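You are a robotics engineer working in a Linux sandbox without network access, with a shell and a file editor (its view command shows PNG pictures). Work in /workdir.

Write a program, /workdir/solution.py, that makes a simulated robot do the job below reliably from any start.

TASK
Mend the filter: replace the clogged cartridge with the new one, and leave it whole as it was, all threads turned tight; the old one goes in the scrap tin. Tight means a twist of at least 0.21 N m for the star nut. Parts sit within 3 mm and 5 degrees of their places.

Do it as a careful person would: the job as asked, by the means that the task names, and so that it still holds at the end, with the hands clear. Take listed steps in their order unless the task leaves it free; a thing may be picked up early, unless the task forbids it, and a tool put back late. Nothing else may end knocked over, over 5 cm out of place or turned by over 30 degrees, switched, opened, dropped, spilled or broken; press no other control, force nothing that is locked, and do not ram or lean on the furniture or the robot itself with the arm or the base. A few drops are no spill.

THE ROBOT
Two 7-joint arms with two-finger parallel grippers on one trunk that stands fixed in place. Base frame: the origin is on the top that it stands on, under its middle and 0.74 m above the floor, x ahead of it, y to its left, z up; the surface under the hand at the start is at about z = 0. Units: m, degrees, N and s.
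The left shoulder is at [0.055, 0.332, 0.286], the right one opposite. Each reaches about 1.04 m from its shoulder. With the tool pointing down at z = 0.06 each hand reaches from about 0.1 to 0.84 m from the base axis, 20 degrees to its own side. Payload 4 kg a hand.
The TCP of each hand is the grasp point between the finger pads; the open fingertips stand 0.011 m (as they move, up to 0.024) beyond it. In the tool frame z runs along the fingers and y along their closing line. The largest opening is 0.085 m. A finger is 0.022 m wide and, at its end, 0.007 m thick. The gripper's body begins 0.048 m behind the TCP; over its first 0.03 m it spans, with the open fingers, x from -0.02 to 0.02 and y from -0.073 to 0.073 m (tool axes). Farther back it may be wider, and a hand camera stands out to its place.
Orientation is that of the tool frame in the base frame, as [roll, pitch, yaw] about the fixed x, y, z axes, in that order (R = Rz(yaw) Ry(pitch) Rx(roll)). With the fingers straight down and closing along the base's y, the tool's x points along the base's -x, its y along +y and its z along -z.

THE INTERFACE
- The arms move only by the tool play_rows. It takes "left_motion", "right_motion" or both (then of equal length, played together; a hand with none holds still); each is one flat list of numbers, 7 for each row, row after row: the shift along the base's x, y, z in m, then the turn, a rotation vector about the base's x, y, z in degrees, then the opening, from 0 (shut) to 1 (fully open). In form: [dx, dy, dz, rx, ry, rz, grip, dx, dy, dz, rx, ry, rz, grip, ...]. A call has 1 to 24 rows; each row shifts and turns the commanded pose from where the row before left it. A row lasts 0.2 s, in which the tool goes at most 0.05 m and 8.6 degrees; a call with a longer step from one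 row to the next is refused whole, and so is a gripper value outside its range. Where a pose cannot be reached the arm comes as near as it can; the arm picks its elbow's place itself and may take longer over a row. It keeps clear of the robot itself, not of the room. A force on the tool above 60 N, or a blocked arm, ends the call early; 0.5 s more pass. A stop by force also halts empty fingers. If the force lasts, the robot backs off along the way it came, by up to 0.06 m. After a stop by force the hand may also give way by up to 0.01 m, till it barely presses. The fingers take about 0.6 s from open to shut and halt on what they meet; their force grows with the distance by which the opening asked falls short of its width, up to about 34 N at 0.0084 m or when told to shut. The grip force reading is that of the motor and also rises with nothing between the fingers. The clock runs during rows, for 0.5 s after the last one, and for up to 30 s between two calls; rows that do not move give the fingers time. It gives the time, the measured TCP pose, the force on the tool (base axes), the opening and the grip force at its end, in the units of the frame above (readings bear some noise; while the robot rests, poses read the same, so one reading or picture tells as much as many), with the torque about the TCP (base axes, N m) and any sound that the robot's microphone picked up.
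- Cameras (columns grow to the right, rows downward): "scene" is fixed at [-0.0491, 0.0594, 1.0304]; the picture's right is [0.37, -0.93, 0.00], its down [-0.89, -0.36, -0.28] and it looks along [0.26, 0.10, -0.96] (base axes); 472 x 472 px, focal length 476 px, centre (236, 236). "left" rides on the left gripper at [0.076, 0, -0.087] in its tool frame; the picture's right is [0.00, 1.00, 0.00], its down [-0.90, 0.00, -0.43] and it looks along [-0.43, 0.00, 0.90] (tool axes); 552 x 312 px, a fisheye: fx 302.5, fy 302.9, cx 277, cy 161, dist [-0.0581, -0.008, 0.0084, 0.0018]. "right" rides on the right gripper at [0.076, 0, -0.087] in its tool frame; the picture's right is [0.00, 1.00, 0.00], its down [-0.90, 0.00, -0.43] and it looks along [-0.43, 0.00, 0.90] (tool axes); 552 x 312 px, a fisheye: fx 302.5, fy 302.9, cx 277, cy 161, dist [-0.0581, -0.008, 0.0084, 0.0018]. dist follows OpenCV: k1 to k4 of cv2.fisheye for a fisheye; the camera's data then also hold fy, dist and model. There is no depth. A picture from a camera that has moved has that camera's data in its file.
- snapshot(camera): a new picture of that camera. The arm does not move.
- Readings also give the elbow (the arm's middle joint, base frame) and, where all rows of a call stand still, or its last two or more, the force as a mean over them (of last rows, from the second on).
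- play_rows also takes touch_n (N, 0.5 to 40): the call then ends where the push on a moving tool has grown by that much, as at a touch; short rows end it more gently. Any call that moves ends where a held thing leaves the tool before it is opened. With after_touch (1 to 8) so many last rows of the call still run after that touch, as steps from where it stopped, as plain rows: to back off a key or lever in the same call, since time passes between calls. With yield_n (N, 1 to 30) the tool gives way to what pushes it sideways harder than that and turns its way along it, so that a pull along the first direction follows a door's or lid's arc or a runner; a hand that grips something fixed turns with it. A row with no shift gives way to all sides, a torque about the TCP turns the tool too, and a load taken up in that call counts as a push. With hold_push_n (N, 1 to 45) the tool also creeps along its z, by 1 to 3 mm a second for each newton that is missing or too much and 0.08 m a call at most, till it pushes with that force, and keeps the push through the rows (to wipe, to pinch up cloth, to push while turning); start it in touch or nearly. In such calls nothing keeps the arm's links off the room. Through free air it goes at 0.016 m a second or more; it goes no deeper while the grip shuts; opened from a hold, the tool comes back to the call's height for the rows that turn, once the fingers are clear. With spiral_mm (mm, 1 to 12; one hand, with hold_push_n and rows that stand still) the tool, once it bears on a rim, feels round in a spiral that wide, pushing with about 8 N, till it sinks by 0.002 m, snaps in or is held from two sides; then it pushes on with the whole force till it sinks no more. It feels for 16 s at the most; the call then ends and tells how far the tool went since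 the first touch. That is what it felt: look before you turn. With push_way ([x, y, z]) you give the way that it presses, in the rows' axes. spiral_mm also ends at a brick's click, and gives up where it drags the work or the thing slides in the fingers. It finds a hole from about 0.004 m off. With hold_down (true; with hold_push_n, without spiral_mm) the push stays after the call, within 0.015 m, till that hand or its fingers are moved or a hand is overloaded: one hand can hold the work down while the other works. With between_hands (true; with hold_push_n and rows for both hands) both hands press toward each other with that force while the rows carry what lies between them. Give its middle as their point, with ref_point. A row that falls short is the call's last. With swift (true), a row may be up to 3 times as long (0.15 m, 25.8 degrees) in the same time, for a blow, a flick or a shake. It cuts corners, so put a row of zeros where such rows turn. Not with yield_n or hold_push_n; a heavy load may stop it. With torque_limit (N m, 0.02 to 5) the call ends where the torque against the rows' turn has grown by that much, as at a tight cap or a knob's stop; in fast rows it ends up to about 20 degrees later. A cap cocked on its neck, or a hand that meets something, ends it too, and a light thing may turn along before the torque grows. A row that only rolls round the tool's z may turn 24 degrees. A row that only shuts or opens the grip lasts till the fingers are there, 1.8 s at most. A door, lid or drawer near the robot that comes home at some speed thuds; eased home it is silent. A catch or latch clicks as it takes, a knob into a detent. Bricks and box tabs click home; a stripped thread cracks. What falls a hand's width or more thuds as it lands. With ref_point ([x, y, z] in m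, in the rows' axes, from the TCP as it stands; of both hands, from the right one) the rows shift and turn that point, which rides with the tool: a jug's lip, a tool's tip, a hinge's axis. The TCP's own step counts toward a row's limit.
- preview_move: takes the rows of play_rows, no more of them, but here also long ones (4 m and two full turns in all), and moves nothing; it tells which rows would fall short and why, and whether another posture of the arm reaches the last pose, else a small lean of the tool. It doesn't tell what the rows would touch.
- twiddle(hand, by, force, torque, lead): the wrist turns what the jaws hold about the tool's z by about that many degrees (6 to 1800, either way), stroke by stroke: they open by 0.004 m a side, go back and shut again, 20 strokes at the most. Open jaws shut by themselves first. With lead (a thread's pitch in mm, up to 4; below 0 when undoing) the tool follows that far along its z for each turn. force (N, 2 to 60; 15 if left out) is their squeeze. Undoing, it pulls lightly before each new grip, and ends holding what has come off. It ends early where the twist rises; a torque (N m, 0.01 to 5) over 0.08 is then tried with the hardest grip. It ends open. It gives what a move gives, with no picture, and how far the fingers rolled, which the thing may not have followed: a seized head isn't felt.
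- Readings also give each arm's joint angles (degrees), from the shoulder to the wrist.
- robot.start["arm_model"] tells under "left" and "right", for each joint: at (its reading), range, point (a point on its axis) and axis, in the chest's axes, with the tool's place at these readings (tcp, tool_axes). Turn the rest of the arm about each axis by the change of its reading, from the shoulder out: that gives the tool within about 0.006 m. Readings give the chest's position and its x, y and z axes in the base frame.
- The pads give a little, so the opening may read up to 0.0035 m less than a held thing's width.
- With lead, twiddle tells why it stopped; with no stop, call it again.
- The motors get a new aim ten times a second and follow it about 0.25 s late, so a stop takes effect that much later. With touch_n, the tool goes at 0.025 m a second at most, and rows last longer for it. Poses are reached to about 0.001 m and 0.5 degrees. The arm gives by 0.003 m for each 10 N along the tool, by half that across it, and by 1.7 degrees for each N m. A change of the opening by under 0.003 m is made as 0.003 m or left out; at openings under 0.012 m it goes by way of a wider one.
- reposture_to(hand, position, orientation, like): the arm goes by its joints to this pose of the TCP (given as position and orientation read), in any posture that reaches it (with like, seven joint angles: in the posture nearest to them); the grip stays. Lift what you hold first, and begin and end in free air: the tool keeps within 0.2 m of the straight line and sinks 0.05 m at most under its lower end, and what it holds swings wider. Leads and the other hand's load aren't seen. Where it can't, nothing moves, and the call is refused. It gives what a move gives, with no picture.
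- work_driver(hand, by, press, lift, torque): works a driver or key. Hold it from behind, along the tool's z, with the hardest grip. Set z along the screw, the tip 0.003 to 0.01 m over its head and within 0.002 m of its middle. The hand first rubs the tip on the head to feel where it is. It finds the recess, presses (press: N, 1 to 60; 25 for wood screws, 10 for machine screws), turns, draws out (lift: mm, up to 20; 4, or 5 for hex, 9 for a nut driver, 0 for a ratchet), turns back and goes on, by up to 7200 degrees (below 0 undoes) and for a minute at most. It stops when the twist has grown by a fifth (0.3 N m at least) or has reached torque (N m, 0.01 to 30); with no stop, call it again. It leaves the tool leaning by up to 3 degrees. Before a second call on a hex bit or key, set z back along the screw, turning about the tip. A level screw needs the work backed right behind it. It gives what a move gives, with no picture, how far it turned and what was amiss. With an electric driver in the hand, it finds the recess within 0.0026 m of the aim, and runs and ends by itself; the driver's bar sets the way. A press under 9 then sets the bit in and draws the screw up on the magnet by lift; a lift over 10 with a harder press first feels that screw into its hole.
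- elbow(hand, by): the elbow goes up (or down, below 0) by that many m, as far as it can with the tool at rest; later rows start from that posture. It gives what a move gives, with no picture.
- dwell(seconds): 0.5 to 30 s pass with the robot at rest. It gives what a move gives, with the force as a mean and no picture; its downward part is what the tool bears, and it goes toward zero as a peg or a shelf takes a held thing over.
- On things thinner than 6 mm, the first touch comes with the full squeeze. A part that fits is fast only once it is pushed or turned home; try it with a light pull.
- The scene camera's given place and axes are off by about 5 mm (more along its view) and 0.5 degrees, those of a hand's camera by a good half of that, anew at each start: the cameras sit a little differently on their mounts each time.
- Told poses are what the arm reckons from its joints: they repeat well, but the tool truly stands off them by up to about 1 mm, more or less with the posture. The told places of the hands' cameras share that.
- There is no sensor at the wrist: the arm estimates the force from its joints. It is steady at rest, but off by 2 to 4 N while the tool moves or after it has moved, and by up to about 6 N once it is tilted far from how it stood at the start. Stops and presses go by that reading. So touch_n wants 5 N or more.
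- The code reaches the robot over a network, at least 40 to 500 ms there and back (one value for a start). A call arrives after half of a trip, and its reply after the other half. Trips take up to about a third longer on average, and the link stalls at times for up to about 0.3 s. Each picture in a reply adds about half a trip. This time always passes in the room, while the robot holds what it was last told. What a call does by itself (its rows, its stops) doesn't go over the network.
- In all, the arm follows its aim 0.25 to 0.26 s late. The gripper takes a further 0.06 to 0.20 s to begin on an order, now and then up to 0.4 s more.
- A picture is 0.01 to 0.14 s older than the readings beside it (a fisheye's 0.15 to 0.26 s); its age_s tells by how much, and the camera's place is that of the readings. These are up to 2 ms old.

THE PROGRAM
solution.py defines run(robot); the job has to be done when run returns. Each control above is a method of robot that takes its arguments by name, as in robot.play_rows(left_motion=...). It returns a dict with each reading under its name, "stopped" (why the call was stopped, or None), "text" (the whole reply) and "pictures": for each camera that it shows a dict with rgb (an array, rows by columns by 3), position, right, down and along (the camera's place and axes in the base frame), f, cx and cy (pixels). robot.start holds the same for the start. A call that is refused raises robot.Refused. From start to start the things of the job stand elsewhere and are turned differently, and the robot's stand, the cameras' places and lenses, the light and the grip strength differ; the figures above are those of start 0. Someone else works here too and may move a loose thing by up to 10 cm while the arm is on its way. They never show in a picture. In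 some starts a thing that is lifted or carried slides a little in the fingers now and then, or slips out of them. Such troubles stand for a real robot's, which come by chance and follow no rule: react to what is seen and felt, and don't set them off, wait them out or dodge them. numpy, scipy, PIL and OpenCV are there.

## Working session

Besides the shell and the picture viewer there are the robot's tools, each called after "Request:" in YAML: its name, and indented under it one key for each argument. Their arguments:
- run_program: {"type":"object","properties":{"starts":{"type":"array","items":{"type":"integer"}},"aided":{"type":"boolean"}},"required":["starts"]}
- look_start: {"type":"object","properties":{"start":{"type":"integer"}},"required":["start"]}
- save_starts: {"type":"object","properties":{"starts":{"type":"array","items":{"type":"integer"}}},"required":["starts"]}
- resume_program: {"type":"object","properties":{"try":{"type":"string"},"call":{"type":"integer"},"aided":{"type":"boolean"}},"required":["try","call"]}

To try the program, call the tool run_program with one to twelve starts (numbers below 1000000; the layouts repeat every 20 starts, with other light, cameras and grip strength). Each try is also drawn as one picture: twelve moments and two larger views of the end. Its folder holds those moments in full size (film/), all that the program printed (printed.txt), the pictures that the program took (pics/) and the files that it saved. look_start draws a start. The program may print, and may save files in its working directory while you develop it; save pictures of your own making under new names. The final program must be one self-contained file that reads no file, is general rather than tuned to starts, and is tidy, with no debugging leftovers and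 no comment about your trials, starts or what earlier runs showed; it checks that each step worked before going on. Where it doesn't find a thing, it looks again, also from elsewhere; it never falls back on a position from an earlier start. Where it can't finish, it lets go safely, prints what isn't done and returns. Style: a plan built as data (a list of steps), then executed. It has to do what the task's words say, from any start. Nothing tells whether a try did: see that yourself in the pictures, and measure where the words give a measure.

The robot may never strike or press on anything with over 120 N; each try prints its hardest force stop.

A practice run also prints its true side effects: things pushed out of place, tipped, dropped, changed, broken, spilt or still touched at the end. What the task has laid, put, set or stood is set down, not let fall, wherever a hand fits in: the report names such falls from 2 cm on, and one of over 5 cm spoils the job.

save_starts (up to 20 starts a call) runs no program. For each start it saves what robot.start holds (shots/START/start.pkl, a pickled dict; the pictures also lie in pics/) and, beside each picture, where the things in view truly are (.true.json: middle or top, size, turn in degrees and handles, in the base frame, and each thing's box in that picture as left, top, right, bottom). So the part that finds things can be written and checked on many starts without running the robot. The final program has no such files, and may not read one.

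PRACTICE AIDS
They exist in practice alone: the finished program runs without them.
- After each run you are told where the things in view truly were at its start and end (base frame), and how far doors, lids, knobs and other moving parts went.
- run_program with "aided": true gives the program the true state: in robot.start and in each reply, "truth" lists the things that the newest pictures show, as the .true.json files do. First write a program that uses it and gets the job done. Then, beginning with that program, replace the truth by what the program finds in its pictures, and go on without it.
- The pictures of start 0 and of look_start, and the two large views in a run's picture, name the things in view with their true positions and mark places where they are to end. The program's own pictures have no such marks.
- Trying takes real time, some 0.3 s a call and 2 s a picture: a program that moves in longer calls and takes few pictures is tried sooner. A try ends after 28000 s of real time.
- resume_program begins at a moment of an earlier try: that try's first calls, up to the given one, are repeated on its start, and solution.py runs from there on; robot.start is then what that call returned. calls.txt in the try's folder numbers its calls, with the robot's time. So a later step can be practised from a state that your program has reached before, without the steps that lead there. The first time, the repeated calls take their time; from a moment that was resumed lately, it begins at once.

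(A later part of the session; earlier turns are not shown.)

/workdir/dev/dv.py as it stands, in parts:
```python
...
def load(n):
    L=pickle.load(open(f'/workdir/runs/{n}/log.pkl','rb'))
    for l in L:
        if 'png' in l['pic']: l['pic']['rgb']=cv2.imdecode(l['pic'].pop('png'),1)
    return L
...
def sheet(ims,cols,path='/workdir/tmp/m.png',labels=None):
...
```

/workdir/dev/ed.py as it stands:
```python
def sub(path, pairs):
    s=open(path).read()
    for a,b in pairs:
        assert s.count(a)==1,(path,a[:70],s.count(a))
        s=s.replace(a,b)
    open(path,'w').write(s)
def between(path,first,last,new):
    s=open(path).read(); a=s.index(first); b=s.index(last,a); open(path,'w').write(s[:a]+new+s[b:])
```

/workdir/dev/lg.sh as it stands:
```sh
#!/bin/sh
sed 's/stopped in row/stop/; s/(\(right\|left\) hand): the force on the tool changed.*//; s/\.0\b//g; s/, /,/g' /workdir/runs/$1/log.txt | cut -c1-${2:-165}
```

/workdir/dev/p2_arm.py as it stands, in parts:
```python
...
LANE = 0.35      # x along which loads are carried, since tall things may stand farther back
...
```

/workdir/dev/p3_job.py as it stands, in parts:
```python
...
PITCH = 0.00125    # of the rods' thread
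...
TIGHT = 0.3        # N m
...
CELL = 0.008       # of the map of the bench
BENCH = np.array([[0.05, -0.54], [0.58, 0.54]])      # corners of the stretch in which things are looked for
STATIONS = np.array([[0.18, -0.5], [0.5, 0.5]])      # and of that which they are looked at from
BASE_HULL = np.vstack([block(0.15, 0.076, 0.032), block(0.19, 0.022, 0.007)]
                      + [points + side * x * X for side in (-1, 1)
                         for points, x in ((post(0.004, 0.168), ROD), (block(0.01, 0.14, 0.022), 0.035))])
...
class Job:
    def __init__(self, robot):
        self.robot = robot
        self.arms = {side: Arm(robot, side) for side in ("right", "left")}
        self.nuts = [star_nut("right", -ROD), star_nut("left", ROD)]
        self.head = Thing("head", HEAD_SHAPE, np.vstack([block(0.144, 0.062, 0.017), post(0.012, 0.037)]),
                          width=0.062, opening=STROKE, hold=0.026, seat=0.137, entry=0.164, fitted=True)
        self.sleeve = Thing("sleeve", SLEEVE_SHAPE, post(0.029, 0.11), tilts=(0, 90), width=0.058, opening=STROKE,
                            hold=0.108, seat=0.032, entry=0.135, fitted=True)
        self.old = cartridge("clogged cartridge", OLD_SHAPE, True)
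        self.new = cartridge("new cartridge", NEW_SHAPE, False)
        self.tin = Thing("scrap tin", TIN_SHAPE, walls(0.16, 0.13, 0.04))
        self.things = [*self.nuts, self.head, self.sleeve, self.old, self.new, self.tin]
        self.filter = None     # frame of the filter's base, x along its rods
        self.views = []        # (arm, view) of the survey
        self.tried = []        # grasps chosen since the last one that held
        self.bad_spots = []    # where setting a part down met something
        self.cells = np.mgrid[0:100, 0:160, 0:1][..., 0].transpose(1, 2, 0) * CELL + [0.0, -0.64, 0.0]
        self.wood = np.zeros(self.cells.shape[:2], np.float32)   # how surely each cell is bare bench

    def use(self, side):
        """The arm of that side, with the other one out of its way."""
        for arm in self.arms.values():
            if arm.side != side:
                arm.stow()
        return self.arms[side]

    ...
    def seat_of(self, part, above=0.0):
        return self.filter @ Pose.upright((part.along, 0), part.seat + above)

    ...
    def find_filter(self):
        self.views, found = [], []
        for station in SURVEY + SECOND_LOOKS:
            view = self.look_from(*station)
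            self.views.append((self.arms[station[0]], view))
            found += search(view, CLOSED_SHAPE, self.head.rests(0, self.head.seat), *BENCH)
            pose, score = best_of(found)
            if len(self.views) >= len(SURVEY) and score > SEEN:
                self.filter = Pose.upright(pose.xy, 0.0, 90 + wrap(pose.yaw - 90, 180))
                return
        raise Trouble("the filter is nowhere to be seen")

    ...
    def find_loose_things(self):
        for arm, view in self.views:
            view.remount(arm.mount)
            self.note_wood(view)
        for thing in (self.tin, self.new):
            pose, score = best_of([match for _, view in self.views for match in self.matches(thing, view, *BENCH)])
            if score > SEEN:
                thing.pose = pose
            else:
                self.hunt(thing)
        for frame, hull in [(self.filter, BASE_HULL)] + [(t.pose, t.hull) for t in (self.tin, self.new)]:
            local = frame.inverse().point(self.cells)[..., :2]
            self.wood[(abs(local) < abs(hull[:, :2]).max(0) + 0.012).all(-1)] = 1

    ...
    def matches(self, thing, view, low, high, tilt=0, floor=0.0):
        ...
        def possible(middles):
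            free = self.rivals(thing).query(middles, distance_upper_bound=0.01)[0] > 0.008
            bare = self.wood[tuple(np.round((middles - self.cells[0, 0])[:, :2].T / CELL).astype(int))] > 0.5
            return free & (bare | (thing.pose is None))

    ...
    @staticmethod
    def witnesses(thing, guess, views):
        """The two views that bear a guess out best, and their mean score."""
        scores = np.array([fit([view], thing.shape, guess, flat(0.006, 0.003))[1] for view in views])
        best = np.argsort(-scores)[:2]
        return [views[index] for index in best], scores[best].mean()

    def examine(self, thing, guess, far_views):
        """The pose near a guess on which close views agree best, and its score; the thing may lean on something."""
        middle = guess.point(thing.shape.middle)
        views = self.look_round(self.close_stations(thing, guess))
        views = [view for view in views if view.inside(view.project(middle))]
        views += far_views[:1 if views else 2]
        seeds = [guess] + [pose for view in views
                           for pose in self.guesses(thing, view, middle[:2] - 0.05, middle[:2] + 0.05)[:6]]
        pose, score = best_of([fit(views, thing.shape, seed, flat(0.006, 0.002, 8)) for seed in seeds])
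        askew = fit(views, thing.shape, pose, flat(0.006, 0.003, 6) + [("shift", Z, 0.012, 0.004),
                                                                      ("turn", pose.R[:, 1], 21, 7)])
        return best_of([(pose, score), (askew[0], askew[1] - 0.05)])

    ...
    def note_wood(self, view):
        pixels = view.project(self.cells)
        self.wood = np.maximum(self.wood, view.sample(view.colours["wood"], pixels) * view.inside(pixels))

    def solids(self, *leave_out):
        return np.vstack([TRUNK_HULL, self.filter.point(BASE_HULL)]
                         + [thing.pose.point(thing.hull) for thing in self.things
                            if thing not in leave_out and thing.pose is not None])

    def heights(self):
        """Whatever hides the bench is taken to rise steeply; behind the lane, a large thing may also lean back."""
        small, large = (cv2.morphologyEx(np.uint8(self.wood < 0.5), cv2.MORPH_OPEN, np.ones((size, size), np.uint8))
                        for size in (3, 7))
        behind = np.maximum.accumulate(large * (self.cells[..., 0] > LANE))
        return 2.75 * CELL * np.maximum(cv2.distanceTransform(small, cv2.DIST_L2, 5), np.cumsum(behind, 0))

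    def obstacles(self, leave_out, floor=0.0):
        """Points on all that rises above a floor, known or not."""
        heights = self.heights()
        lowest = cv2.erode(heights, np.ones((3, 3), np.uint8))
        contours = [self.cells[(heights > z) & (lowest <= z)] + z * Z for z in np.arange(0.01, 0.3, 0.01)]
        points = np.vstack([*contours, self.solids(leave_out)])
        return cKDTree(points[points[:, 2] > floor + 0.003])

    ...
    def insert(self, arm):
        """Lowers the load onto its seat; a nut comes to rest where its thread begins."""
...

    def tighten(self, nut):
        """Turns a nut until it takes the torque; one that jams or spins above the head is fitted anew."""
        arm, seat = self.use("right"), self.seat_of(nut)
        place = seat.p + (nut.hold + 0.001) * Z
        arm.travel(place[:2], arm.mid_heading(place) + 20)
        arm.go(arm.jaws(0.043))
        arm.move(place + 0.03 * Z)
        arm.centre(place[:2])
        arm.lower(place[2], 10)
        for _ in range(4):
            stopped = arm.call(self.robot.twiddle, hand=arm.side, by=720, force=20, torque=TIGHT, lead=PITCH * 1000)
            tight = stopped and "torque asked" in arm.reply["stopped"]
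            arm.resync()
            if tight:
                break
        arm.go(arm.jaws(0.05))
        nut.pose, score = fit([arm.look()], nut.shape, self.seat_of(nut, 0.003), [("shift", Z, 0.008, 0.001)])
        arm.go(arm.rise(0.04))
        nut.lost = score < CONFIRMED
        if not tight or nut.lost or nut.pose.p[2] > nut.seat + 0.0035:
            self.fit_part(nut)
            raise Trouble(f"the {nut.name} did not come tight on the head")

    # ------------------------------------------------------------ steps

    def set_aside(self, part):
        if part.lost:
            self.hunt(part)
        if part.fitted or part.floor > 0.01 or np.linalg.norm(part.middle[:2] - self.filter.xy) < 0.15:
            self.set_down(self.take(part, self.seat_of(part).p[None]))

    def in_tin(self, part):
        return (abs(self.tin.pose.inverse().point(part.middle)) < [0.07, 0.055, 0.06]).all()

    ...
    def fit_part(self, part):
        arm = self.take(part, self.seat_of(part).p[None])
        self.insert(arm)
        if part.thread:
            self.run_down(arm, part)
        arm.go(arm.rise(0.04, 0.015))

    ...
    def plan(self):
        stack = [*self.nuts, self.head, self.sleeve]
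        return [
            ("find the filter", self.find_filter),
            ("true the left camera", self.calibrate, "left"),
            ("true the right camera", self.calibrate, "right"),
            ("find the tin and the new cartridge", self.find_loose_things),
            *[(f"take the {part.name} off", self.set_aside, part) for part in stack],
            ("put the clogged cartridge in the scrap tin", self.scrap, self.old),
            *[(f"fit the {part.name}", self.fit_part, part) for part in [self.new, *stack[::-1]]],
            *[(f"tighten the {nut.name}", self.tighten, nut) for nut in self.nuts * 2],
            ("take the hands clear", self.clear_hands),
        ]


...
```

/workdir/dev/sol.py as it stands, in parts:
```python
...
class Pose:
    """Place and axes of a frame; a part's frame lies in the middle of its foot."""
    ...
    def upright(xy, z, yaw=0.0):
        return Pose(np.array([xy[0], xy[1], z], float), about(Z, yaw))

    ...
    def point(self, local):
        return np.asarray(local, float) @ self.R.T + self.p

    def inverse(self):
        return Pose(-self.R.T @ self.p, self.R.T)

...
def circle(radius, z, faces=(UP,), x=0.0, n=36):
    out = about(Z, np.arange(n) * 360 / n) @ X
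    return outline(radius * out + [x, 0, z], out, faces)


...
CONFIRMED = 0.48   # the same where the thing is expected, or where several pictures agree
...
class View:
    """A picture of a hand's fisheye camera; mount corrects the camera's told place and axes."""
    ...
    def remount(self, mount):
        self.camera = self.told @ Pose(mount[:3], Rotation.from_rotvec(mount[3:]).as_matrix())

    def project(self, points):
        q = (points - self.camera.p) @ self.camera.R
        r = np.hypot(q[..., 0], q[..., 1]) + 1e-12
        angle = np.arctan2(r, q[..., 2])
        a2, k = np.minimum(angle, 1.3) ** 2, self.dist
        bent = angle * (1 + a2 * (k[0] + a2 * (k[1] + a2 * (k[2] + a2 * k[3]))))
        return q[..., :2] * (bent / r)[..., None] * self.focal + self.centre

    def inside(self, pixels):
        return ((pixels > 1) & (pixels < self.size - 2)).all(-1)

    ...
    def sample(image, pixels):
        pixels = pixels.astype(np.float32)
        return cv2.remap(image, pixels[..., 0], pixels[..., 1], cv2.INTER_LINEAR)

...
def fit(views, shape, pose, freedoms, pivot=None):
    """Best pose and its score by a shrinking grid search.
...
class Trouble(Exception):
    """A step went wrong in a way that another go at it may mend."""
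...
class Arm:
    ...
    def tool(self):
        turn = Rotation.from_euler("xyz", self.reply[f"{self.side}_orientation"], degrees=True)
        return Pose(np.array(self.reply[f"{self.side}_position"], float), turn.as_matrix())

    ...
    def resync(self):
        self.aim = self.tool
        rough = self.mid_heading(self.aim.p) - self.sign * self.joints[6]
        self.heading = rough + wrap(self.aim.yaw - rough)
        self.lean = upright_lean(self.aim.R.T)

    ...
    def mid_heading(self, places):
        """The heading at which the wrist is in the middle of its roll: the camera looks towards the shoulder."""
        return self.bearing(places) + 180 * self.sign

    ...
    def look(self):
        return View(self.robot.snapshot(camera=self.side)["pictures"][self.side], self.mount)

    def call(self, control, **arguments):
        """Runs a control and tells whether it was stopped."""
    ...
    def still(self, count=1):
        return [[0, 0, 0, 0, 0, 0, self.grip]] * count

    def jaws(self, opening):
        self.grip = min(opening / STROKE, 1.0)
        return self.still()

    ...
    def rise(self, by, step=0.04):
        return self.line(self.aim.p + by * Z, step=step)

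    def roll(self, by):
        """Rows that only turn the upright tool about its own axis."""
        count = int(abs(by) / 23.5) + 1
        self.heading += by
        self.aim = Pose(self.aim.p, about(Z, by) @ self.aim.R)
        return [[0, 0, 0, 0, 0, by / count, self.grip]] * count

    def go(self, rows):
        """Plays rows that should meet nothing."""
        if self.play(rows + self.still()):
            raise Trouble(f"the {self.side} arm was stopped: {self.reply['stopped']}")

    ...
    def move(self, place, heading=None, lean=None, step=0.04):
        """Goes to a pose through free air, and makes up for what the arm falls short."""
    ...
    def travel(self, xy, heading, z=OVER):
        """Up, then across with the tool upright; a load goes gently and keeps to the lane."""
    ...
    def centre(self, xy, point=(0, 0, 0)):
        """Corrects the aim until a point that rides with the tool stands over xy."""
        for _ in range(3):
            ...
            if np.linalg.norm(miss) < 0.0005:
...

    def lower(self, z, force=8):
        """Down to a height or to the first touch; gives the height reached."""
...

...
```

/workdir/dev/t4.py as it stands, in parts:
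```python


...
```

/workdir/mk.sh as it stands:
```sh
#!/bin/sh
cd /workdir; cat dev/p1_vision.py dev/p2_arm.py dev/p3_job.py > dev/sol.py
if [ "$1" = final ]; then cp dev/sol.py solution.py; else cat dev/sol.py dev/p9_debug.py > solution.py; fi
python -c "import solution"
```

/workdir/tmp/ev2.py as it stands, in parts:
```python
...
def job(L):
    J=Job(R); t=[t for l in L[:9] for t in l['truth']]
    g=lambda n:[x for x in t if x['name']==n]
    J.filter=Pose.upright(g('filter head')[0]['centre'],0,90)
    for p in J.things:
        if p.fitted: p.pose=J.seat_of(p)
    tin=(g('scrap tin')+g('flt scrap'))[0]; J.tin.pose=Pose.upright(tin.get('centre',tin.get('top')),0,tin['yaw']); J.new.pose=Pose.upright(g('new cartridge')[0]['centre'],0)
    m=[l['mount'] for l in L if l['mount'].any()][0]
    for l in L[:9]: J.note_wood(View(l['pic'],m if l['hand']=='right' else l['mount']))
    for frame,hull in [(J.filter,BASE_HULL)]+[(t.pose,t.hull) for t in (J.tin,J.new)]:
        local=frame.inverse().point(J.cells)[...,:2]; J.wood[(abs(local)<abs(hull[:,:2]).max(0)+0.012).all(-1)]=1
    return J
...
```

View /workdir/tmp/m.png

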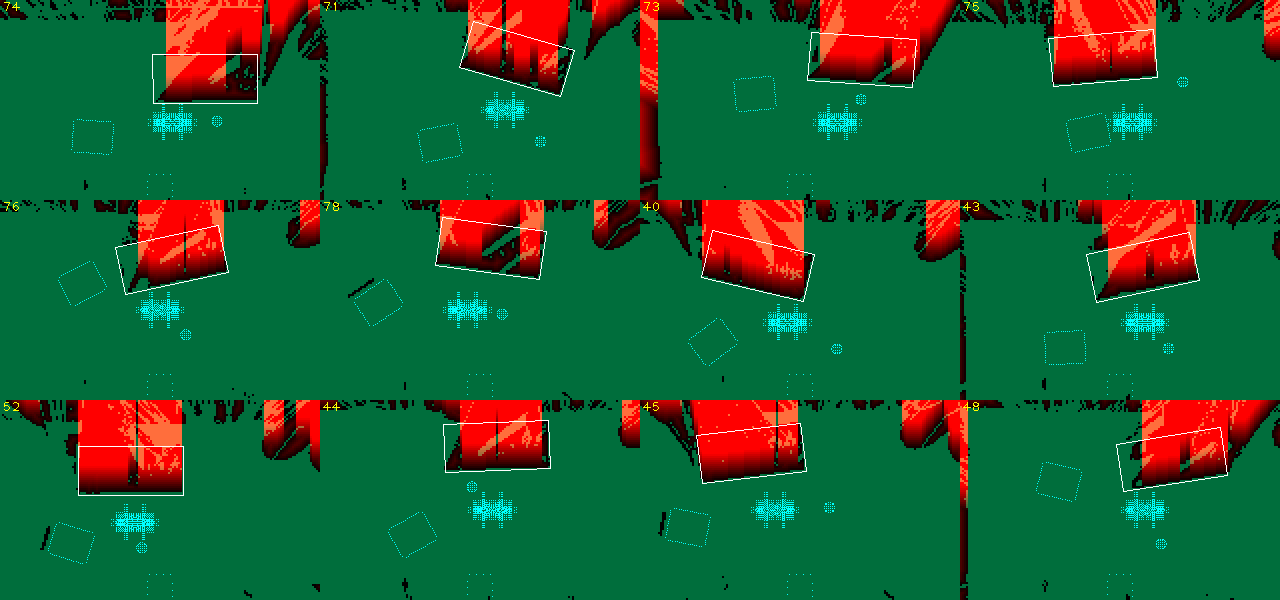

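```bash
cd /workdir; cat > tmp/ev10.py <<'E'
import sys; sys.path.insert(0,'/workdir/dev'); sys.path.insert(0,'/workdir/tmp')
from ev2 import *
ims=[];lab=[]
for n in sys.argv[1:]:
    L=load(n); J=job(L); W=[]
    M={h:[l['mount'] for l in L if l['mount'].any() and l['hand']==h] for h in('left','right')}
    for l in L[:16]:
        v=View(l['pic'],(M[l['hand']] or [np.zeros(6)])[0]); px=v.project(J.cells); W.append(v.sample(v.colours['wood'],px)*v.inside(px))
    W=np.array(W); wood=np.sort(W,0)[-2]
    for frame,hull in [(J.filter,BASE_HULL)]+[(t.pose,t.hull) for t in (J.tin,J.new)]:
        local=frame.inverse().point(J.cells)[...,:2]; wood[(abs(local)<abs(hull[:,:2]).max(0)+0.012).all(-1)]=1
    hidden=cv2.morphologyEx(np.uint8(wood<0.5),cv2.MORPH_OPEN,np.ones((3,3),np.uint8))
    _,labels,stats,_=cv2.connectedComponentsWithStats(hidden*(J.cells[...,0]>LANE))
    large=np.uint8((labels>0)&(stats[labels,cv2.CC_STAT_AREA]>300))
    behind=np.maximum.accumulate(cv2.dilate(large,np.ones((1,7),np.uint8)))
    H=np.minimum(2.75*CELL*np.maximum(cv2.distanceTransform(hidden,cv2.DIST_L2,5),np.cumsum(behind,0)),0.3)
    im=np.dstack([H/0.3*255,(wood>0.5)*110,(wood>0.5)*60]).astype(np.uint8); im=np.ascontiguousarray(cv2.resize(im,None,fx=2,fy=2,interpolation=0))
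    px=lambda p:(int((p[1]+0.64)/0.004),int(p[0]/0.004))
    for q in J.solids()[::3]: cv2.circle(im,px(q),0,(0,255,255),-1)
    t=[t for l in L[:9] for t in l['truth'] if 'leaflet' in t['name']][0]; P=Pose.upright(t['centre'],0,t['yaw']); s=np.array(t['size'])/2
    cv2.polylines(im,[np.array([px(P.point([a*s[0],b*s[1],0])) for a,b in((1,1),(1,-1),(-1,-1),(-1,1))])],True,(255,255,255),1)
    ims.append(im[::-1,::-1]); lab.append(n[-2:])
sheet(ims,4,labels=lab)
E
python tmp/ev10.py 025_start74 025_start71 025_start73 025_start75 025_start76 025_start77 025_start78 025_start79 017_start4{0,1,2,3,4,5,6,7,8,9} 017_start50 017_start52
```

```text
(no output)
```

View /workdir/tmp/m.png

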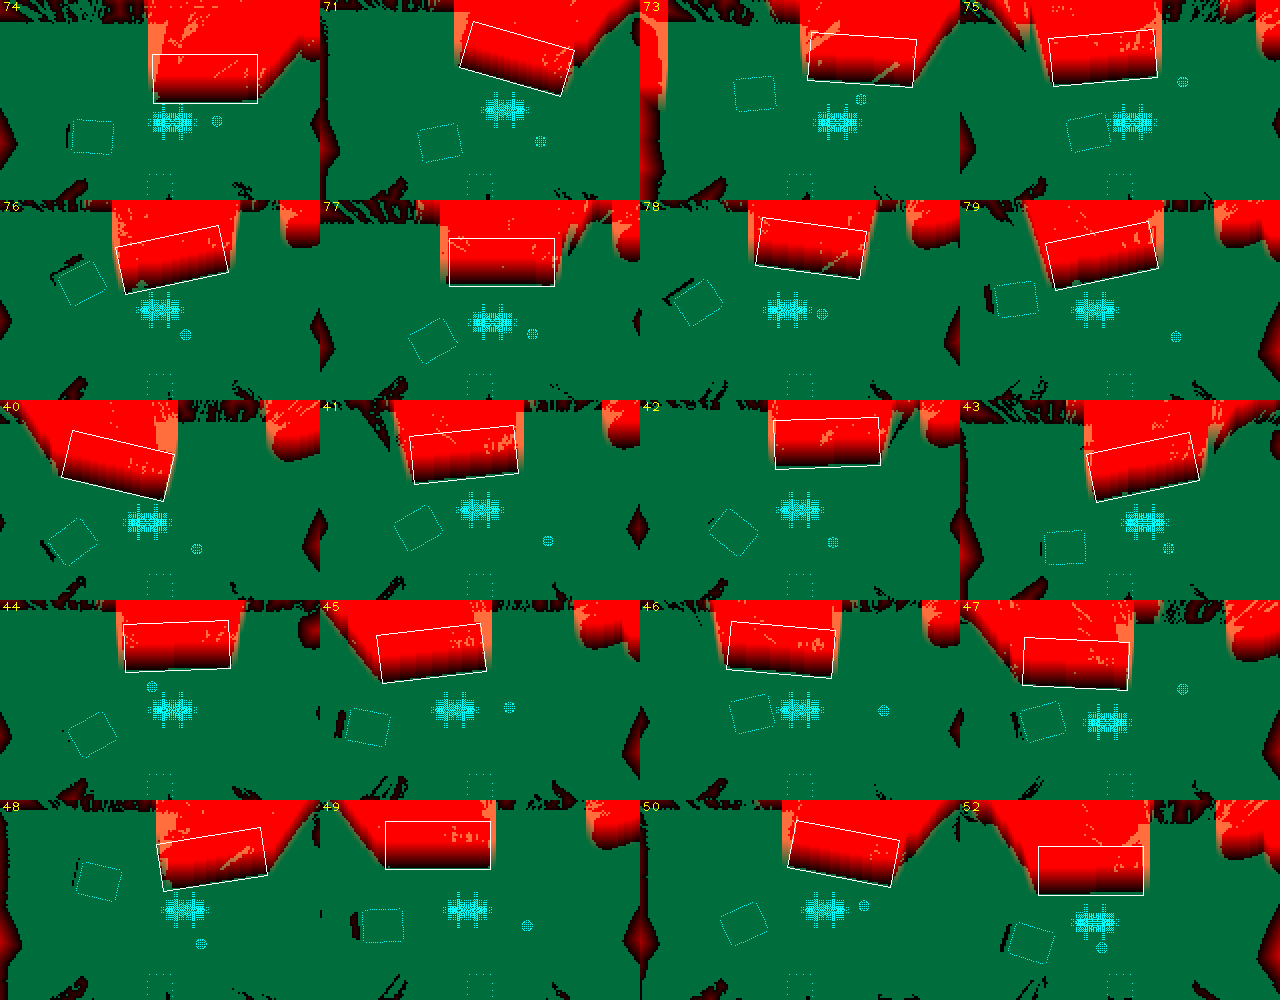

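```bash
cd /workdir; python - <<'E'
import sys; sys.path.insert(0,'dev')
from ed import *
between('dev/p3_job.py','    def heights(','    def obstacles(','''    def heights(self):
        """Whatever hides the bench is taken to rise steeply; behind the lane, a large thing may also lean back."""
        hidden = cv2.morphologyEx(np.uint8(self.wood < WITNESSES), cv2.MORPH_OPEN, np.ones((3, 3), np.uint8))
        _, labels, stats, _ = cv2.connectedComponentsWithStats(hidden * (self.cells[..., 0] > LANE))
        large = np.uint8((labels > 0) & (stats[labels, cv2.CC_STAT_AREA] > 300))
        behind = np.maximum.accumulate(cv2.dilate(large, np.ones((1, 7), np.uint8)))
        return 2.75 * CELL * np.maximum(cv2.distanceTransform(hidden, cv2.DIST_L2, 5), np.cumsum(behind, 0))

''')
sub('dev/p3_job.py',[
('''        self.wood = np.maximum(self.wood, view.sample(view.colours["wood"], pixels) * view.inside(pixels))''',
 '''        self.wood += (view.sample(view.colours["wood"], pixels) > 0.5) & view.inside(pixels)'''),
('''np.zeros(self.cells.shape[:2], np.float32)   # how surely each cell is bare bench''','''np.zeros(self.cells.shape[:2], int)   # how many views showed bare bench in each cell'''),
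('''        self.views, found = [], []
''','''        self.views, self.wood[:], found = [], 0, []
'''),
('''            self.views.append((self.arms[station[0]], view))
''','''            self.views.append((self.arms[station[0]], view))
            self.note_wood(view)
'''),
('''            view.remount(arm.mount)
            self.note_wood(view)
''','''            view.remount(arm.mount)
'''),
('''max(0) + 0.012).all(-1)] = 1''','''max(0) + 0.02).all(-1)] = WITNESSES'''),
('''            bare = self.wood[tuple(np.round((middles - self.cells[0, 0])[:, :2].T / CELL).astype(int))] > 0.5
            return free & (bare | (thing.pose is None))''','''            cells = np.round((middles - self.cells[0, 0])[:, :2] / CELL).astype(int)
            return free & ((self.wood[tuple(cells.T)] >= WITNESSES) | (thing.pose is None))'''),
('''BENCH = np.array''','''WITNESSES = 2      # how many views it takes to bear something out
BENCH = np.array'''),
('''    def witnesses(thing, guess, views):
        """The two views that''','''    def witnesses(thing, guess, views):
        """The views that'''),
('np.argsort(-scores)[:2]','np.argsort(-scores)[:WITNESSES]'),
('far_views[:1 if views else 2]','far_views[:1 if views else WITNESSES]'),
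])
s=open('tmp/ev2.py').read().replace("for l in L[:9]: J.note_wood","for l in L[:16]: J.note_wood").replace("+0.012).all(-1)]=1","+0.02).all(-1)]=2"); open('tmp/ev2.py','w').write(s)
E
./mk.sh; dev/lg.sh 025_start76 170 | grep -v 'sight.* [01] \[.*err \[-\?[0-3],-\?[0-3],\|sight.* 0 \[' | awk '/pick \[.sleeve/{f=1} /pick \[.clogged/{f=0} f'; dev/lg.sh 025_start71 170 | grep -v 'sight' | awk '/pick \[.new/{f=1} f'; tail -qn1 runs/025_*/log.txt
```

```text
pick ['sleeve'] #166 462s
  grasp right 270 0
  between[36] [0.79] err [0,-1,0] tilt 0/0
  hold[37] [0.74,0.74,0.74] [-0,1,108] lean 0 err [1,-1,0] tilt 0/0 [10,31,-63,81,28,84,17]
set_down ['right'] #179 482s
  release [220,5,0] (np.float64(240),0)
  hold[38] [0.82,0.82,0.82] [-0,1,108] lean 0 err [0,-1,1] tilt 0/0 [18,18,-60,94,16,77,-21]
TROUBLE #183 491s the sleeve slipped out of the fingers
free_hands [] #183 491s
hunt ['sleeve'] #185 497s
  examine[44] [242,4,55] 0.97 [239,-5,55] err [1,1,0] tilt 0/0
pick ['sleeve'] #206 566s
  grasp right 240 0
  grasp right 210 0
  between[49] [0.95] err [1,-1,0] tilt 0/0
  hold[50] [0.88,0.88,0.88] [1,0,109] lean -0 err [1,-1,1] tilt 0/0 [34,21,-50,88,16,78,-55]
set_down ['right'] #230 614s
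  release [220,5,0] (np.float64(270),0)
  hold[51] [0.87,0.87,0.88] [-0,0,109] lean -0 err [0,-1,0] tilt 0/0 [15,20,-68,94,19,78,5]
  land 5 [28,36,-52,116,39,47,-13]
pick ['sleeve'] #291 725s
  grasp right 240 0
  between[67] [0.91] err [0,-1,0] tilt 0/0
  hold[68] [0.86,0.86,0.86] [0,1,108] lean -0 err [1,-1,0] tilt 0/0 [20,17,-57,94,14,77,-20]
insert ['right'] #306 748s
  hold[69] [0.77,0.77,0.77] [0,0,108] lean -0 err [0,-1,-0] tilt 0/0 [11,30,-60,82,26,83,19]
  land -0.6 [15,40,-52,100,36,58,10]
  between[70] [0.78] err [-0,-1,0] tilt 0/0
pick ['head'] #317 769s
  grasp right 180 0
  between[73] [0.67] err [-1,-1,-1] tilt 0/0 yaw 0.2
  hold[74] [0.69,0.7,0.7] [0,-0,25] lean -0 err [-0,-1,0] tilt 0/0 yaw 0.2 [-34,10,-37,97,6,75,-4]
insert ['right'] #334 797s
  hold[75] [0.67,0.67,0.67] [-0,0,25] lean -0 err [0,-1,0] tilt 0/0 yaw 0.2 [12,30,-60,81,26,83,19]
  land 4.6 [14,38,-54,98,34,62,12]
  land 2.7 [16,37,-51,98,32,61,12]
  between[76] [0.6] err [0,-1,-1] tilt 0/0 yaw 1.2
pick ['left star nut'] #345 833s
  grasp right 240 0
  between[79] [0.86] err [0,-2,0] tilt 0/0
  hold[80] [1.01,1.01,1.02] [0,0,28] lean 0 err [1,-1,-0] tilt 0/0 [45,47,-42,43,30,97,-12]
insert ['right'] #360 856s
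  hold[81] [0.81,0.82,0.82] [-0,0,28] lean 0 err [1,-2,0] tilt 0/0 [24,34,-53,72,27,86,17]
  land 0.7 [23,40,-50,87,32,68,12]
  between[82] [0.85] err [1,-1,0] tilt 0/0
run_down ['right'] #370 870s
pick ['right star nut'] #385 943s
  grasp right 210 0
  between[85] [0.91] err [-0,-1,0] tilt 0/0
  hold[86] [0.73,0.81,0.82] [0,0,32] lean 0 err [-0,-1,-0] tilt 0/0 [86,8,73,103,-8,75,18]
insert ['right'] #403 972s
  hold[87] [0.79,0.79,0.79] [-0,0,32] lean 0 err [1,-2,-1] tilt 0/0 [82,18,54,92,-15,78,64]
  land 5.6 [78,25,50,105,-22,60,71]
  land 0 [77,25,49,106,-22,59,71]
  between[88] [0.92] err [0,-1,0] tilt 0/0
run_down ['right'] #412 989s
tighten ['right star nut'] #427 1060s
   #434 1104s twiddle the twist at the wrist rose to the torque asked for 356 4 [360.1,-58.8,182] [88,35,70,107,-36,65,-68]
  nut [0.74] [360.6,-58.8,155.2] err [1,-1,1] tilt 0/0
tighten ['left star nut'] #437 1108s
   #443 1151s twiddle the twist at the wrist rose to the torque asked for 346 4 [359.4,57.9,182.5] [81,36,47,90,-28,66,-75]
  nut [0.75] [360.3,57.2,154.4] err [0,-1,0] tilt 0/0
tighten ['right star nut'] #446 1154s
   #452 1203s twiddle the twist at the wrist rose to the torque asked for 241 5 [360.3,-58.6,183.8] [66,23,34,106,-15,56,-33]
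  nut [0.85] [360.6,-58.8,155.4] err [1,-1,1] tilt 0/0
tighten ['left star nut'] #455 1206s
   #462 1229s twiddle the twist at the wrist rose to the torque asked for 1 2 [360.3,57.7,182.8] [62,31,16,89,-9,61,27]
  nut [0.7] [360.3,57.2,154.4] err [0,-1,0] tilt 0/0
END 467 calls 1238.7 s; cpu 61 elbow y,z 0.5669 0.4818 q1 93.9
pick ['new cartridge'] #216 503s
  grasp right 180 -15
  between[48] [0.7] err [0,1,-1] tilt 0/0
  hold[49] [0.71,0.73,0.73] [24,-0,99] lean -15 err [0,1,-1] tilt 1/0 [-13,-3,-30,111,-6,87,-15]
insert ['right'] #233 528s
  hold[50] [0.63,0.65,0.66] [24,0,99] lean -15 err [0,0,-1] tilt 15/15 [4,14,-42,94,10,76,42]
  land -0.5 [22,35,-36,103,31,66,17]
  between[51] [0.62] err [-0,1,-1] tilt 0/0
pick ['sleeve'] #243 544s
  grasp right 240 0
  between[54] [0.88] err [-0,-1,0] tilt 0/0
  hold[55] [0.87,0.88,0.88] [-0,-0,108] lean 0 err [0,0,-0] tilt 0/0 [48,46,-31,42,22,96,-9]
insert ['right'] #257 566s
  hold[56] [0.8,0.81,0.81] [-1,-0,108] lean 0 err [0,0,-0] tilt 0/0 [3,14,-44,94,10,76,42]
  land 0.1 [10,27,-37,113,22,47,31]
  between[57] [0.77] err [-0,-0,0] tilt 0/0
pick ['head'] #267 584s
  grasp right 120 0
  between[60] [0.67] err [-0,0,-1] tilt 0/0 yaw 0.2
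  hold[61] [0.65,0.65,0.66] [-0,0,26] lean -0 err [0,-0,0] tilt 0/0 yaw -0.7 [-23,6,-8,99,1,74,-45]
insert ['right'] #281 608s
  hold[62] [0.62,0.62,0.63] [0,0,26] lean -0 err [-1,0,-1] tilt 0/0 yaw -0.4 [3,14,-43,94,10,76,42]
  land -0.2 [9,25,-38,111,20,51,33]
  between[63] [0.63] err [-1,-0,-1] tilt 0/0 yaw 0.1
pick ['left star nut'] #290 624s
  grasp right 270 0
  between[66] [0.84] err [0,-1,0] tilt 0/0
  hold[67] [0.9,0.9,0.91] [1,0,27] lean -0 err [1,-1,-1] tilt 0/0 [27,14,-47,94,11,76,14]
insert ['right'] #307 646s
  hold[68] [0.91,0.91,0.91] [1,0,27] lean -0 err [0,0,-0] tilt 0/0 [13,20,-44,87,14,78,33]
  land 0.1 [16,27,-40,102,20,58,27]
  between[69] [0.89] err [-0,-0,0] tilt 0/0
run_down ['right'] #314 656s
pick ['right star nut'] #329 726s
  grasp right 240 0
  between[72] [0.82] err [1,-1,0] tilt 0/0
  hold[73] [0.93,0.93,0.94] [1,-0,28] lean -0 err [2,-0,0] tilt 0/0 [73,40,55,61,-32,93,32]
insert ['right'] #346 751s
  hold[74] [0.85,0.85,0.85] [0,0,28] lean -0 err [1,-1,-0] tilt 0/0 [79,8,57,101,-6,75,69]
  land 0.4 [72,18,55,116,-18,55,82]
  between[75] [0.92] err [0,-1,0] tilt 0/0
run_down ['right'] #354 763s
tighten ['right star nut'] #369 832s
   #377 876s twiddle the twist at the wrist rose to the torque asked for 340 4 [360.6,-159.1,181.5] [86,33,82,117,-37,64,-66]
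  nut [0.74] [360.3,-158.2,153.4] err [0,-0,-1] tilt 0/0
tighten ['left star nut'] #380 879s
   #386 920s twiddle the twist at the wrist rose to the torque asked for 330 4 [360.8,-42.8,182] [83,31,58,105,-30,62,-61]
  nut [0.74] [360,-42.2,153.4] err [0,-0,-1] tilt 0/0
tighten ['right star nut'] #389 923s
   #396 948s twiddle the twist at the wrist rose to the torque asked for 16 2 [359.7,-158.8,182.8] [68,18,49,117,-17,53,19]
  nut [0.81] [360.3,-158.2,154.7] err [0,-0,1] tilt 0/0
tighten ['left star nut'] #399 951s
   #405 971s twiddle the twist at the wrist rose to the torque asked for 8 2 [360.7,-42.4,183] [72,26,40,104,-19,58,30]
  nut [0.7] [360,-42.2,153.8] err [0,-0,-0] tilt 0/0
END 410 calls 978.9 s; cpu 29 elbow y,z 0.5701 0.5029 q1 97.1
END 410 calls 978.9 s; cpu 29 elbow y,z 0.5701 0.5029 q1 97.1
END 410 calls 1028.0 s; cpu 28 elbow y,z 0.545 0.5151 q1 148.9
END 892 calls 1715.1 s; cpu 188 elbow y,z 0.5831 0.43 q1 144.5
END 459 calls 1120.9 s; cpu 49 elbow y,z 0.4421 0.505 q1 112.4
END 467 calls 1238.7 s; cpu 61 elbow y,z 0.5669 0.4818 q1 93.9
END 425 calls 1109.3 s; cpu 30 elbow y,z 0.5098 0.459 q1 148.1
END 427 calls 1017.4 s; cpu 27 elbow y,z 0.4471 0.4879 q1 94.4
END 424 calls 984.8 s; cpu 27 elbow y,z 0.448 0.4908 q1 108.7
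```

```bash
cd /workdir; python - <<'E'
import sys; sys.path.insert(0,'dev')
from ed import *
between('dev/p3_job.py','    def tighten(','    # ------------------------------------------------------------ steps','''    def tighten(self, nut):
        """Turns a nut until it takes the torque, and tells how far; one that jams or spins is fitted anew."""
        arm, seat, turned = self.use("right"), self.seat_of(nut), 0.0
        place = seat.p + (nut.hold + 0.001) * Z
        arm.travel(place[:2], arm.mid_heading(place) + 20)
        arm.go(arm.jaws(0.043))
        arm.move(place + 0.03 * Z)
        arm.centre(place[:2])
        arm.lower(place[2], 10)
        for _ in range(4):
            stopped = arm.call(self.robot.twiddle, hand=arm.side, by=720, force=20, torque=TIGHT, lead=PITCH * 1000)
            tight = stopped and "torque asked" in arm.reply["stopped"]
            turned += abs(arm.reply["fingers rolled"])
            arm.resync()
            if tight:
                break
        arm.go(arm.jaws(0.05))
        nut.pose, score = fit([arm.look()], nut.shape, self.seat_of(nut, 0.003), [("shift", Z, 0.008, 0.001)])
        arm.go(arm.rise(0.04))
        nut.lost = score < CONFIRMED
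        if not tight or nut.lost or nut.pose.p[2] > nut.seat + 0.0035:
            self.fit_part(nut)
            raise Trouble(f"the {nut.name} did not come tight on the head")
        return turned

    def even_out(self):
        """Drawing one end of the head down frees the other nut, so both are tried until neither gives."""
        for _ in range(4):
            if max(self.tighten(nut) for nut in self.nuts) < 45:
                return
        raise Trouble("the nuts keep giving")

''')
sub('dev/p3_job.py',[('''for nut in self.nuts * 2],
''','''for nut in self.nuts],
            ("make sure that both nuts are tight", self.even_out),
''')])
E
cat >> dev/t5.py <<'E'


# measures the twist that it takes to undo each nut after the job
_run1=run
def run(robot):
    _run1(robot); j=_S['job']
    if not all(n.fitted for n in j.nuts) or not j.new.fitted: return
    a=j.arms['right']; a.robot=robot
    for nut in j.nuts:
        place=j.seat_of(nut).p+(nut.hold+0.001)*Z
        a.travel(place[:2],a.mid_heading(place)); a.go(a.jaws(0.043)); a.move(place+0.03*Z); a.centre(place[:2]); a.lower(place[2],10); a.go(a.jaws(0)+a.still(2)); T=[a.reply['right_ft_torque'][2]]
        for k in range(9):
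            a.go(a.roll(-1.0)+a.still(1)); T.append(a.reply['right_ft_torque'][2])
            if abs(T[-1]-T[0])>0.4: break
        print(nut.name,'on',T,round(a.tool.yaw-a.aim.yaw,1)); a.go(a.jaws(0.05)); a.go(a.rise(0.04))
E
grep -h "fingers rolled" -m1 dev/p9_debug.py | head -1 | cut -c1-120; ./mk.sh; (cat dev/sol.py; echo "DROPS=[('new cartridge','on'),('sleeve','off'),('left star nut','on')]"; cat dev/t4.py dev/p9_debug.py dev/t5.py) > solution.py; python -c "import solution"; tail -30 solution.py | head -16; grep -n "^def run\|^_run" solution.py
```

```text
            elif 'hand' in k: _w('   #%d %.0fs'%(_S['n'],_S['t']),n,r.get('stopped'),r.get('fingers rolled'),r.get('stro
_wrap('tighten',lambda j,r,t:_w('  nut',_S['sc'],_r(t.pose.p),_err(t,t.pose)))
_wrap('find_loose_things',lambda j,r:_w('  loose',_r(j.tin.pose.p,d=0),_r(j.new.pose.p,d=0)))
_init=Job.__init__
def _i(self,r): _init(self,r); _S['job']=self
Job.__init__=_i
_ti=Trouble.__init__
def _t(self,*a): _ti(self,*a); _w('TROUBLE #%d %.0fs'%(_S['n'],_S['t']),*a)
Trouble.__init__=_t
def run(robot):
    global _F
    _F=open('log.txt','w'); t0=_tm.process_time()
    try: _run(_Robot(robot))
    except Exception: _w(_tb.format_exc()); print(_tb.format_exc()[-500:])
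    finally:
        _w('END',_S['n'],'calls',_S['t'],'s; cpu',round(_tm.process_time()-t0),'elbow y,z',_S.get('ey'),_S.get('ez'),'q1',_S.get('q1')); _pk.dump(_LOG,open('log.pkl','wb')); _F.close()

1285:def run(robot):
1316:_run0=run
1317:def run(robot):
1324:_run=run; _LOG=[]; _F=None; _S={'q':1,'t':0,'truth':[],'n':0,'job':None}
1386:def run(robot):
1396:_run1=run
1397:def run(robot):
```

Request:
run_program:
  starts: [80,92,94,83,81,84,85,88]
  aided: true

```text
start 80: the program ran to its end; ended at 1431 s after 600 calls; force stops 0; side effects: none; picture: runs/026_start80/film.png
truly, at the start (base frame, m): new cartridge middle [0.204, -0.147, 0.049], turned -167.0 degrees; clear sleeve middle [0.31, 0.05, 0.087], turned -90.0 degrees; filter head middle [0.31, 0.05, 0.155], turned -90.0 degrees; star nut middle [0.31, 0.108, 0.163], turned -90.0 degrees; star nut middle [0.31, -0.008, 0.163], turned -90.0 degrees; clogged cartridge middle [0.31, 0.05, 0.087], turned -90.0 degrees; flt scrap top [0.232, 0.348, 0.004], turned -53.0 degrees; wine filter leaflet middle [0.535, 0.167, 0.133], turned -103.0 degrees; scrap tin middle [0.232, 0.348, 0.02], turned -53.0 degrees
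truly, at the end (base frame, m): 
take the sleeve off: the sleeve slipped out of the fingers
fit the new cartridge: the new cartridge slipped out of the fingers
fit the sleeve: the fingers met something at the sleeve
fit the left star nut: the left star nut slipped out of the fingers
    ~~~~~~~~^^^^^^^^^^^^^^^^^^^^^^^^^^^^^^^^^^^^^^^^^^^^^^^
    nn = _nx.indices(size, typ)
    res = empty((N,) + dimensions, dtype=dtype)
ValueError: negative dimensions are not allowed

start 92: the program ran to its end; ended at 738 s after 306 calls; force stops 0; side effects: none; picture: runs/026_start92/film.png
truly, at the start (base frame, m): new cartridge middle [0.209, 0.073, 0.049], turned 171.0 degrees; clear sleeve middle [0.31, 0.1, 0.087], turned -90.0 degrees; filter head middle [0.31, 0.1, 0.155], turned -90.0 degrees; star nut middle [0.31, 0.158, 0.163], turned -90.0 degrees; star nut middle [0.31, 0.042, 0.163], turned -90.0 degrees; clogged cartridge middle [0.31, 0.1, 0.087], turned -90.0 degrees; flt scrap top [0.227, 0.355, 0.004], turned -107.0 degrees; wine filter leaflet middle [0.516, 0.116, 0.133], turned -90.0 degrees; scrap tin middle [0.227, 0.355, 0.02], turned -107.0 degrees
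truly, at the end (base frame, m): new cartridge middle [0.209, 0.073, 0.049], turned 171.0 degrees; clear sleeve middle [0.056, -0.185, 0.029], turned -46.0 degrees; filter head middle [0.496, -0.245, 0.019], turned -150.0 degrees; star nut middle [0.373, -0.194, 0.009], turned -71.0 degrees; star nut middle [0.321, -0.096, 0.009], turned -34.0 degrees; clogged cartridge middle [0.246, -0.044, 0.049], turned 180.0 degrees; flt scrap top [0.227, 0.355, 0.004], turned -107.0 degrees; scrap tin middle [0.227, 0.355, 0.02], turned -107.0 degrees
take the sleeve off: the sleeve slipped out of the fingers
put the clogged cartridge in the scrap tin: there is no room to set the clogged cartridge down
put the clogged cartridge in the scrap tin: there is no room to set the clogged cartridge down
put the clogged cartridge in the scrap tin: there is no room to set the clogged cartridge down
put the clogged cartridge in the scrap tin: there is no room to set the clogged cartridge down
Not done: put the clogged cartridge in the scrap tin; fit the new cartridge; fit the sleeve; fit the head; fit the left star nut; fit the right star nut; tighten the right star nut; tighten the left star nut; make sure that both nuts are tight; take the hands clear

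start 94: the program ran to its end; ended at 1599 s after 586 calls; force stops 0; side effects: none; picture: runs/026_start94/film.png
truly, at the start (base frame, m): new cartridge middle [0.315, -0.228, 0.049], turned -87.0 degrees; clear sleeve middle [0.31, -0.05, 0.087], turned -90.0 degrees; filter head middle [0.31, -0.05, 0.155], turned -90.0 degrees; star nut middle [0.31, 0.008, 0.163], turned -90.0 degrees; star nut middle [0.31, -0.108, 0.163], turned -90.0 degrees; clogged cartridge middle [0.31, -0.05, 0.087], turned -90.0 degrees; flt scrap top [0.252, 0.269, 0.004], turned -94.0 degrees; wine filter leaflet middle [0.484, -0.182, 0.133], turned -89.0 degrees; scrap tin middle [0.252, 0.269, 0.02], turned -94.0 degrees
truly, at the end (base frame, m): new cartridge middle [0.315, -0.228, 0.049], turned -87.0 degrees; clear sleeve middle [0.285, 0.242, 0.051], turned 7.0 degrees; filter head middle [0.469, 0.13, 0.019], turned -121.0 degrees; star nut middle [0.295, 0.131, 0.009], turned 32.0 degrees; star nut middle [0.395, 0.131, 0.009], turned 40.0 degrees; clogged cartridge middle [0.31, -0.05, 0.087], turned -90.0 degrees; flt scrap top [0.252, 0.269, 0.004], turned -94.0 degrees
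take the sleeve off: the sleeve slipped out of the fingers
take the sleeve off: the sleeve is nowhere to be seen
take the sleeve off: the sleeve is nowhere to be seen
take the sleeve off: the sleeve is nowhere to be seen
Not done: take the sleeve off; put the clogged cartridge in the scrap tin; fit the new cartridge; fit the sleeve; fit the head; fit the left star nut; fit the right star nut; tighten the right star nut; tighten the left star nut; make sure that both nuts are tight; take the hands clear

start 83: the program ran to its end; ended at 3927 s after 1298 calls; force stops 0; side effects: none; picture: runs/026_start83/film.png
truly, at the start (base frame, m): new cartridge middle [0.206, -0.194, 0.049], turned 177.0 degrees; clear sleeve middle [0.31, -0.1, 0.087], turned -90.0 degrees; filter head middle [0.31, -0.1, 0.155], turned -90.0 degrees; star nut middle [0.31, -0.042, 0.163], turned -90.0 degrees; star nut middle [0.31, -0.158, 0.163], turned -90.0 degrees; clogged cartridge middle [0.31, -0.1, 0.087], turned -90.0 degrees; flt scrap top [0.209, 0.219, 0.004], turned -87.0 degrees; wine filter leaflet middle [0.53, -0.091, 0.133], turned -78.0 degrees
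truly, at the end (base frame, m): 
take the sleeve off: the sleeve slipped out of the fingers
fit the new cartridge: the new cartridge slipped out of the fingers
fit the sleeve: the sleeve slipped out of the fingers
fit the sleeve: the sleeve slipped out of the fingers
fit the left star nut: the left star nut slipped out of the fingers
The filter is mended.
right star nut on [-0.2, 0.17, -0.14, 0.07, 0.07, -0.17, 0.18, -0.08, -0.14, 0.3] 0.8
left star nut on [-0.13, -0.1, -0.02, 0.07, -0.13, 0.09, 0.07, -0.14, 0.01, 0.11] 0.6

start 81: the program ran to its end; ended at 3178 s after 1200 calls; force stops 0; side effects: none; picture: runs/026_start81/film.png
truly, at the start (base frame, m): new cartridge middle [0.236, -0.272, 0.049], turned 19.0 degrees; clear sleeve middle [0.36, 0.0, 0.087], turned -90.0 degrees; filter head middle [0.36, 0.0, 0.155], turned -90.0 degrees; star nut middle [0.36, 0.058, 0.163], turned -90.0 degrees; star nut middle [0.36, -0.058, 0.163], turned -90.0 degrees; clogged cartridge middle [0.36, 0.0, 0.087], turned -90.0 degrees; flt scrap top [0.287, 0.247, 0.004], turned -60.0 degrees; wine filter leaflet middle [0.579, 0.066, 0.133], turned -84.0 degrees
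truly, at the end (base frame, m): 
take the sleeve off: the sleeve slipped out of the fingers
take the sleeve off: the sleeve could not be approached
put the clogged cartridge in the scrap tin: the clogged cartridge slipped out of the fingers
fit the new cartridge: the new cartridge slipped out of the fingers
fit the left star nut: the left star nut slipped out of the fingers
The filter is mended.
right star nut on [-0.04, 0.12, 0.15, -0.02, 0.06, 0.3, 0.21, 0.12, 0.14, 0.31] 0.6
left star nut on [0.04, -0.16, -0.02, -0.18, -0.22, -0.14, -0.19, 0.0, -0.03, 0.1] 0.4

start 84: the program ran to its end; ended at 2055 s after 827 calls; force stops 0; side effects: none; picture: runs/026_start84/film.png
truly, at the start (base frame, m): new cartridge middle [0.453, 0.032, 0.049], turned 68.0 degrees; clear sleeve middle [0.36, -0.05, 0.087], turned -90.0 degrees; filter head middle [0.36, -0.05, 0.155], turned -90.0 degrees; star nut middle [0.36, 0.008, 0.163], turned -90.0 degrees; star nut middle [0.36, -0.108, 0.163], turned -90.0 degrees; clogged cartridge middle [0.36, -0.05, 0.087], turned -90.0 degrees; flt scrap top [0.261, 0.27, 0.004], turned -60.0 degrees; wine filter leaflet middle [0.614, -0.068, 0.133], turned -88.0 degrees
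truly, at the end (base frame, m): new cartridge middle [0.36, -0.05, 0.087], turned 118.0 degrees; clear sleeve middle [0.36, -0.049, 0.087], turned 118.0 degrees; filter head middle [0.361, -0.049, 0.156], turned -90.0 degrees; star nut middle [0.36, 0.008, 0.163], turned 96.0 degrees; star nut middle [0.36, -0.108, 0.163], turned 29.0 degrees; clogged cartridge middle [0.269, 0.246, 0.053], turned -120.0 degrees; flt scrap top [0.261, 0.27, 0.004], turned -60.0 degrees; wine filter leaflet middle [0.615, -0.068, 0.133], turned -89.0 degrees; scrap tin middle [0.261, 0.27, 0.02], turned -60.0 degrees
take the sleeve off: the sleeve slipped out of the fingers
fit the new cartridge: the new cartridge slipped out of the fingers
fit the left star nut: the left star nut slipped out of the fingers
The filter is mended.
right star nut on [-0.01, 0.3, 0.01, -0.16, -0.26, -0.03, 0.11, 0.21, 0.08, 0.36] 0.6
left star nut on [0.2, 0.24, -0.21] 0.4

start 85: the program ran to its end; ended at 1443 s after 632 calls; force stops 0; side effects: none; picture: runs/026_start85/film.png
truly, at the start (base frame, m): new cartridge middle [0.37, -0.118, 0.049], turned 159.0 degrees; clear sleeve middle [0.36, 0.1, 0.087], turned -90.0 degrees; filter head middle [0.36, 0.1, 0.155], turned -90.0 degrees; star nut middle [0.36, 0.158, 0.163], turned -90.0 degrees; star nut middle [0.36, 0.042, 0.163], turned -90.0 degrees; clogged cartridge middle [0.36, 0.1, 0.087], turned -90.0 degrees; flt scrap top [0.29, 0.447, 0.004], turned -101.0 degrees; wine filter leaflet middle [0.586, 0.194, 0.133], turned -83.0 degrees
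truly, at the end (base frame, m): 
take the sleeve off: the sleeve slipped out of the fingers
fit the new cartridge: the new cartridge slipped out of the fingers
fit the left star nut: the left star nut slipped out of the fingers
The filter is mended.
right star nut on [0.32, 0.16, 0.27, 0.11, 0.26, 0.09, 0.08, 0.26, 0.05, 0.19] 0.5
left star nut on [0.14, 0.19, 0.18, 0.22, 0.1, 0.22, 0.17, 0.14, 0.07, 0.19] 0.3

start 88: the program ran to its end; ended at 1389 s after 500 calls; force stops 0; side effects: none; picture: runs/026_start88/film.png
truly, at the start (base frame, m): new cartridge middle [0.224, -0.165, 0.049], turned 146.0 degrees; clear sleeve middle [0.36, -0.1, 0.087], turned -90.0 degrees; filter head middle [0.36, -0.1, 0.155], turned -90.0 degrees; star nut middle [0.36, -0.042, 0.163], turned -90.0 degrees; star nut middle [0.36, -0.158, 0.163], turned -90.0 degrees; clogged cartridge middle [0.36, -0.1, 0.087], turned -90.0 degrees; flt scrap top [0.473, 0.244, 0.004], turned -103.0 degrees; wine filter leaflet middle [0.561, -0.208, 0.133], turned -81.0 degrees; scrap tin middle [0.473, 0.244, 0.02], turned -103.0 degrees
truly, at the end (base frame, m): new cartridge middle [0.36, -0.1, 0.087], turned 125.0 degrees; clear sleeve middle [0.32, 0.157, 0.029], turned 61.0 degrees; filter head middle [0.37, -0.419, 0.019], turned 150.0 degrees; star nut middle [0.221, 0.031, 0.009], turned -17.0 degrees; star nut middle [0.32, 0.073, 0.013], turned 56.0 degrees; clogged cartridge middle [0.474, 0.237, 0.053], turned -30.0 degrees; flt scrap top [0.475, 0.245, 0.004], turned -104.0 degrees
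take the sleeve off: the sleeve slipped out of the fingers
fit the new cartridge: the new cartridge slipped out of the fingers
fit the sleeve: the fingers met something at the sleeve
fit the sleeve: the fingers met something at the sleeve
fit the sleeve: the fingers met something at the sleeve
fit the sleeve: the right arm fell short of its aim
Not done: fit the sleeve; fit the head; fit the left star nut; fit the right star nut; tighten the right star nut; tighten the left star nut; make sure that both nuts are tight; take the hands clear
```

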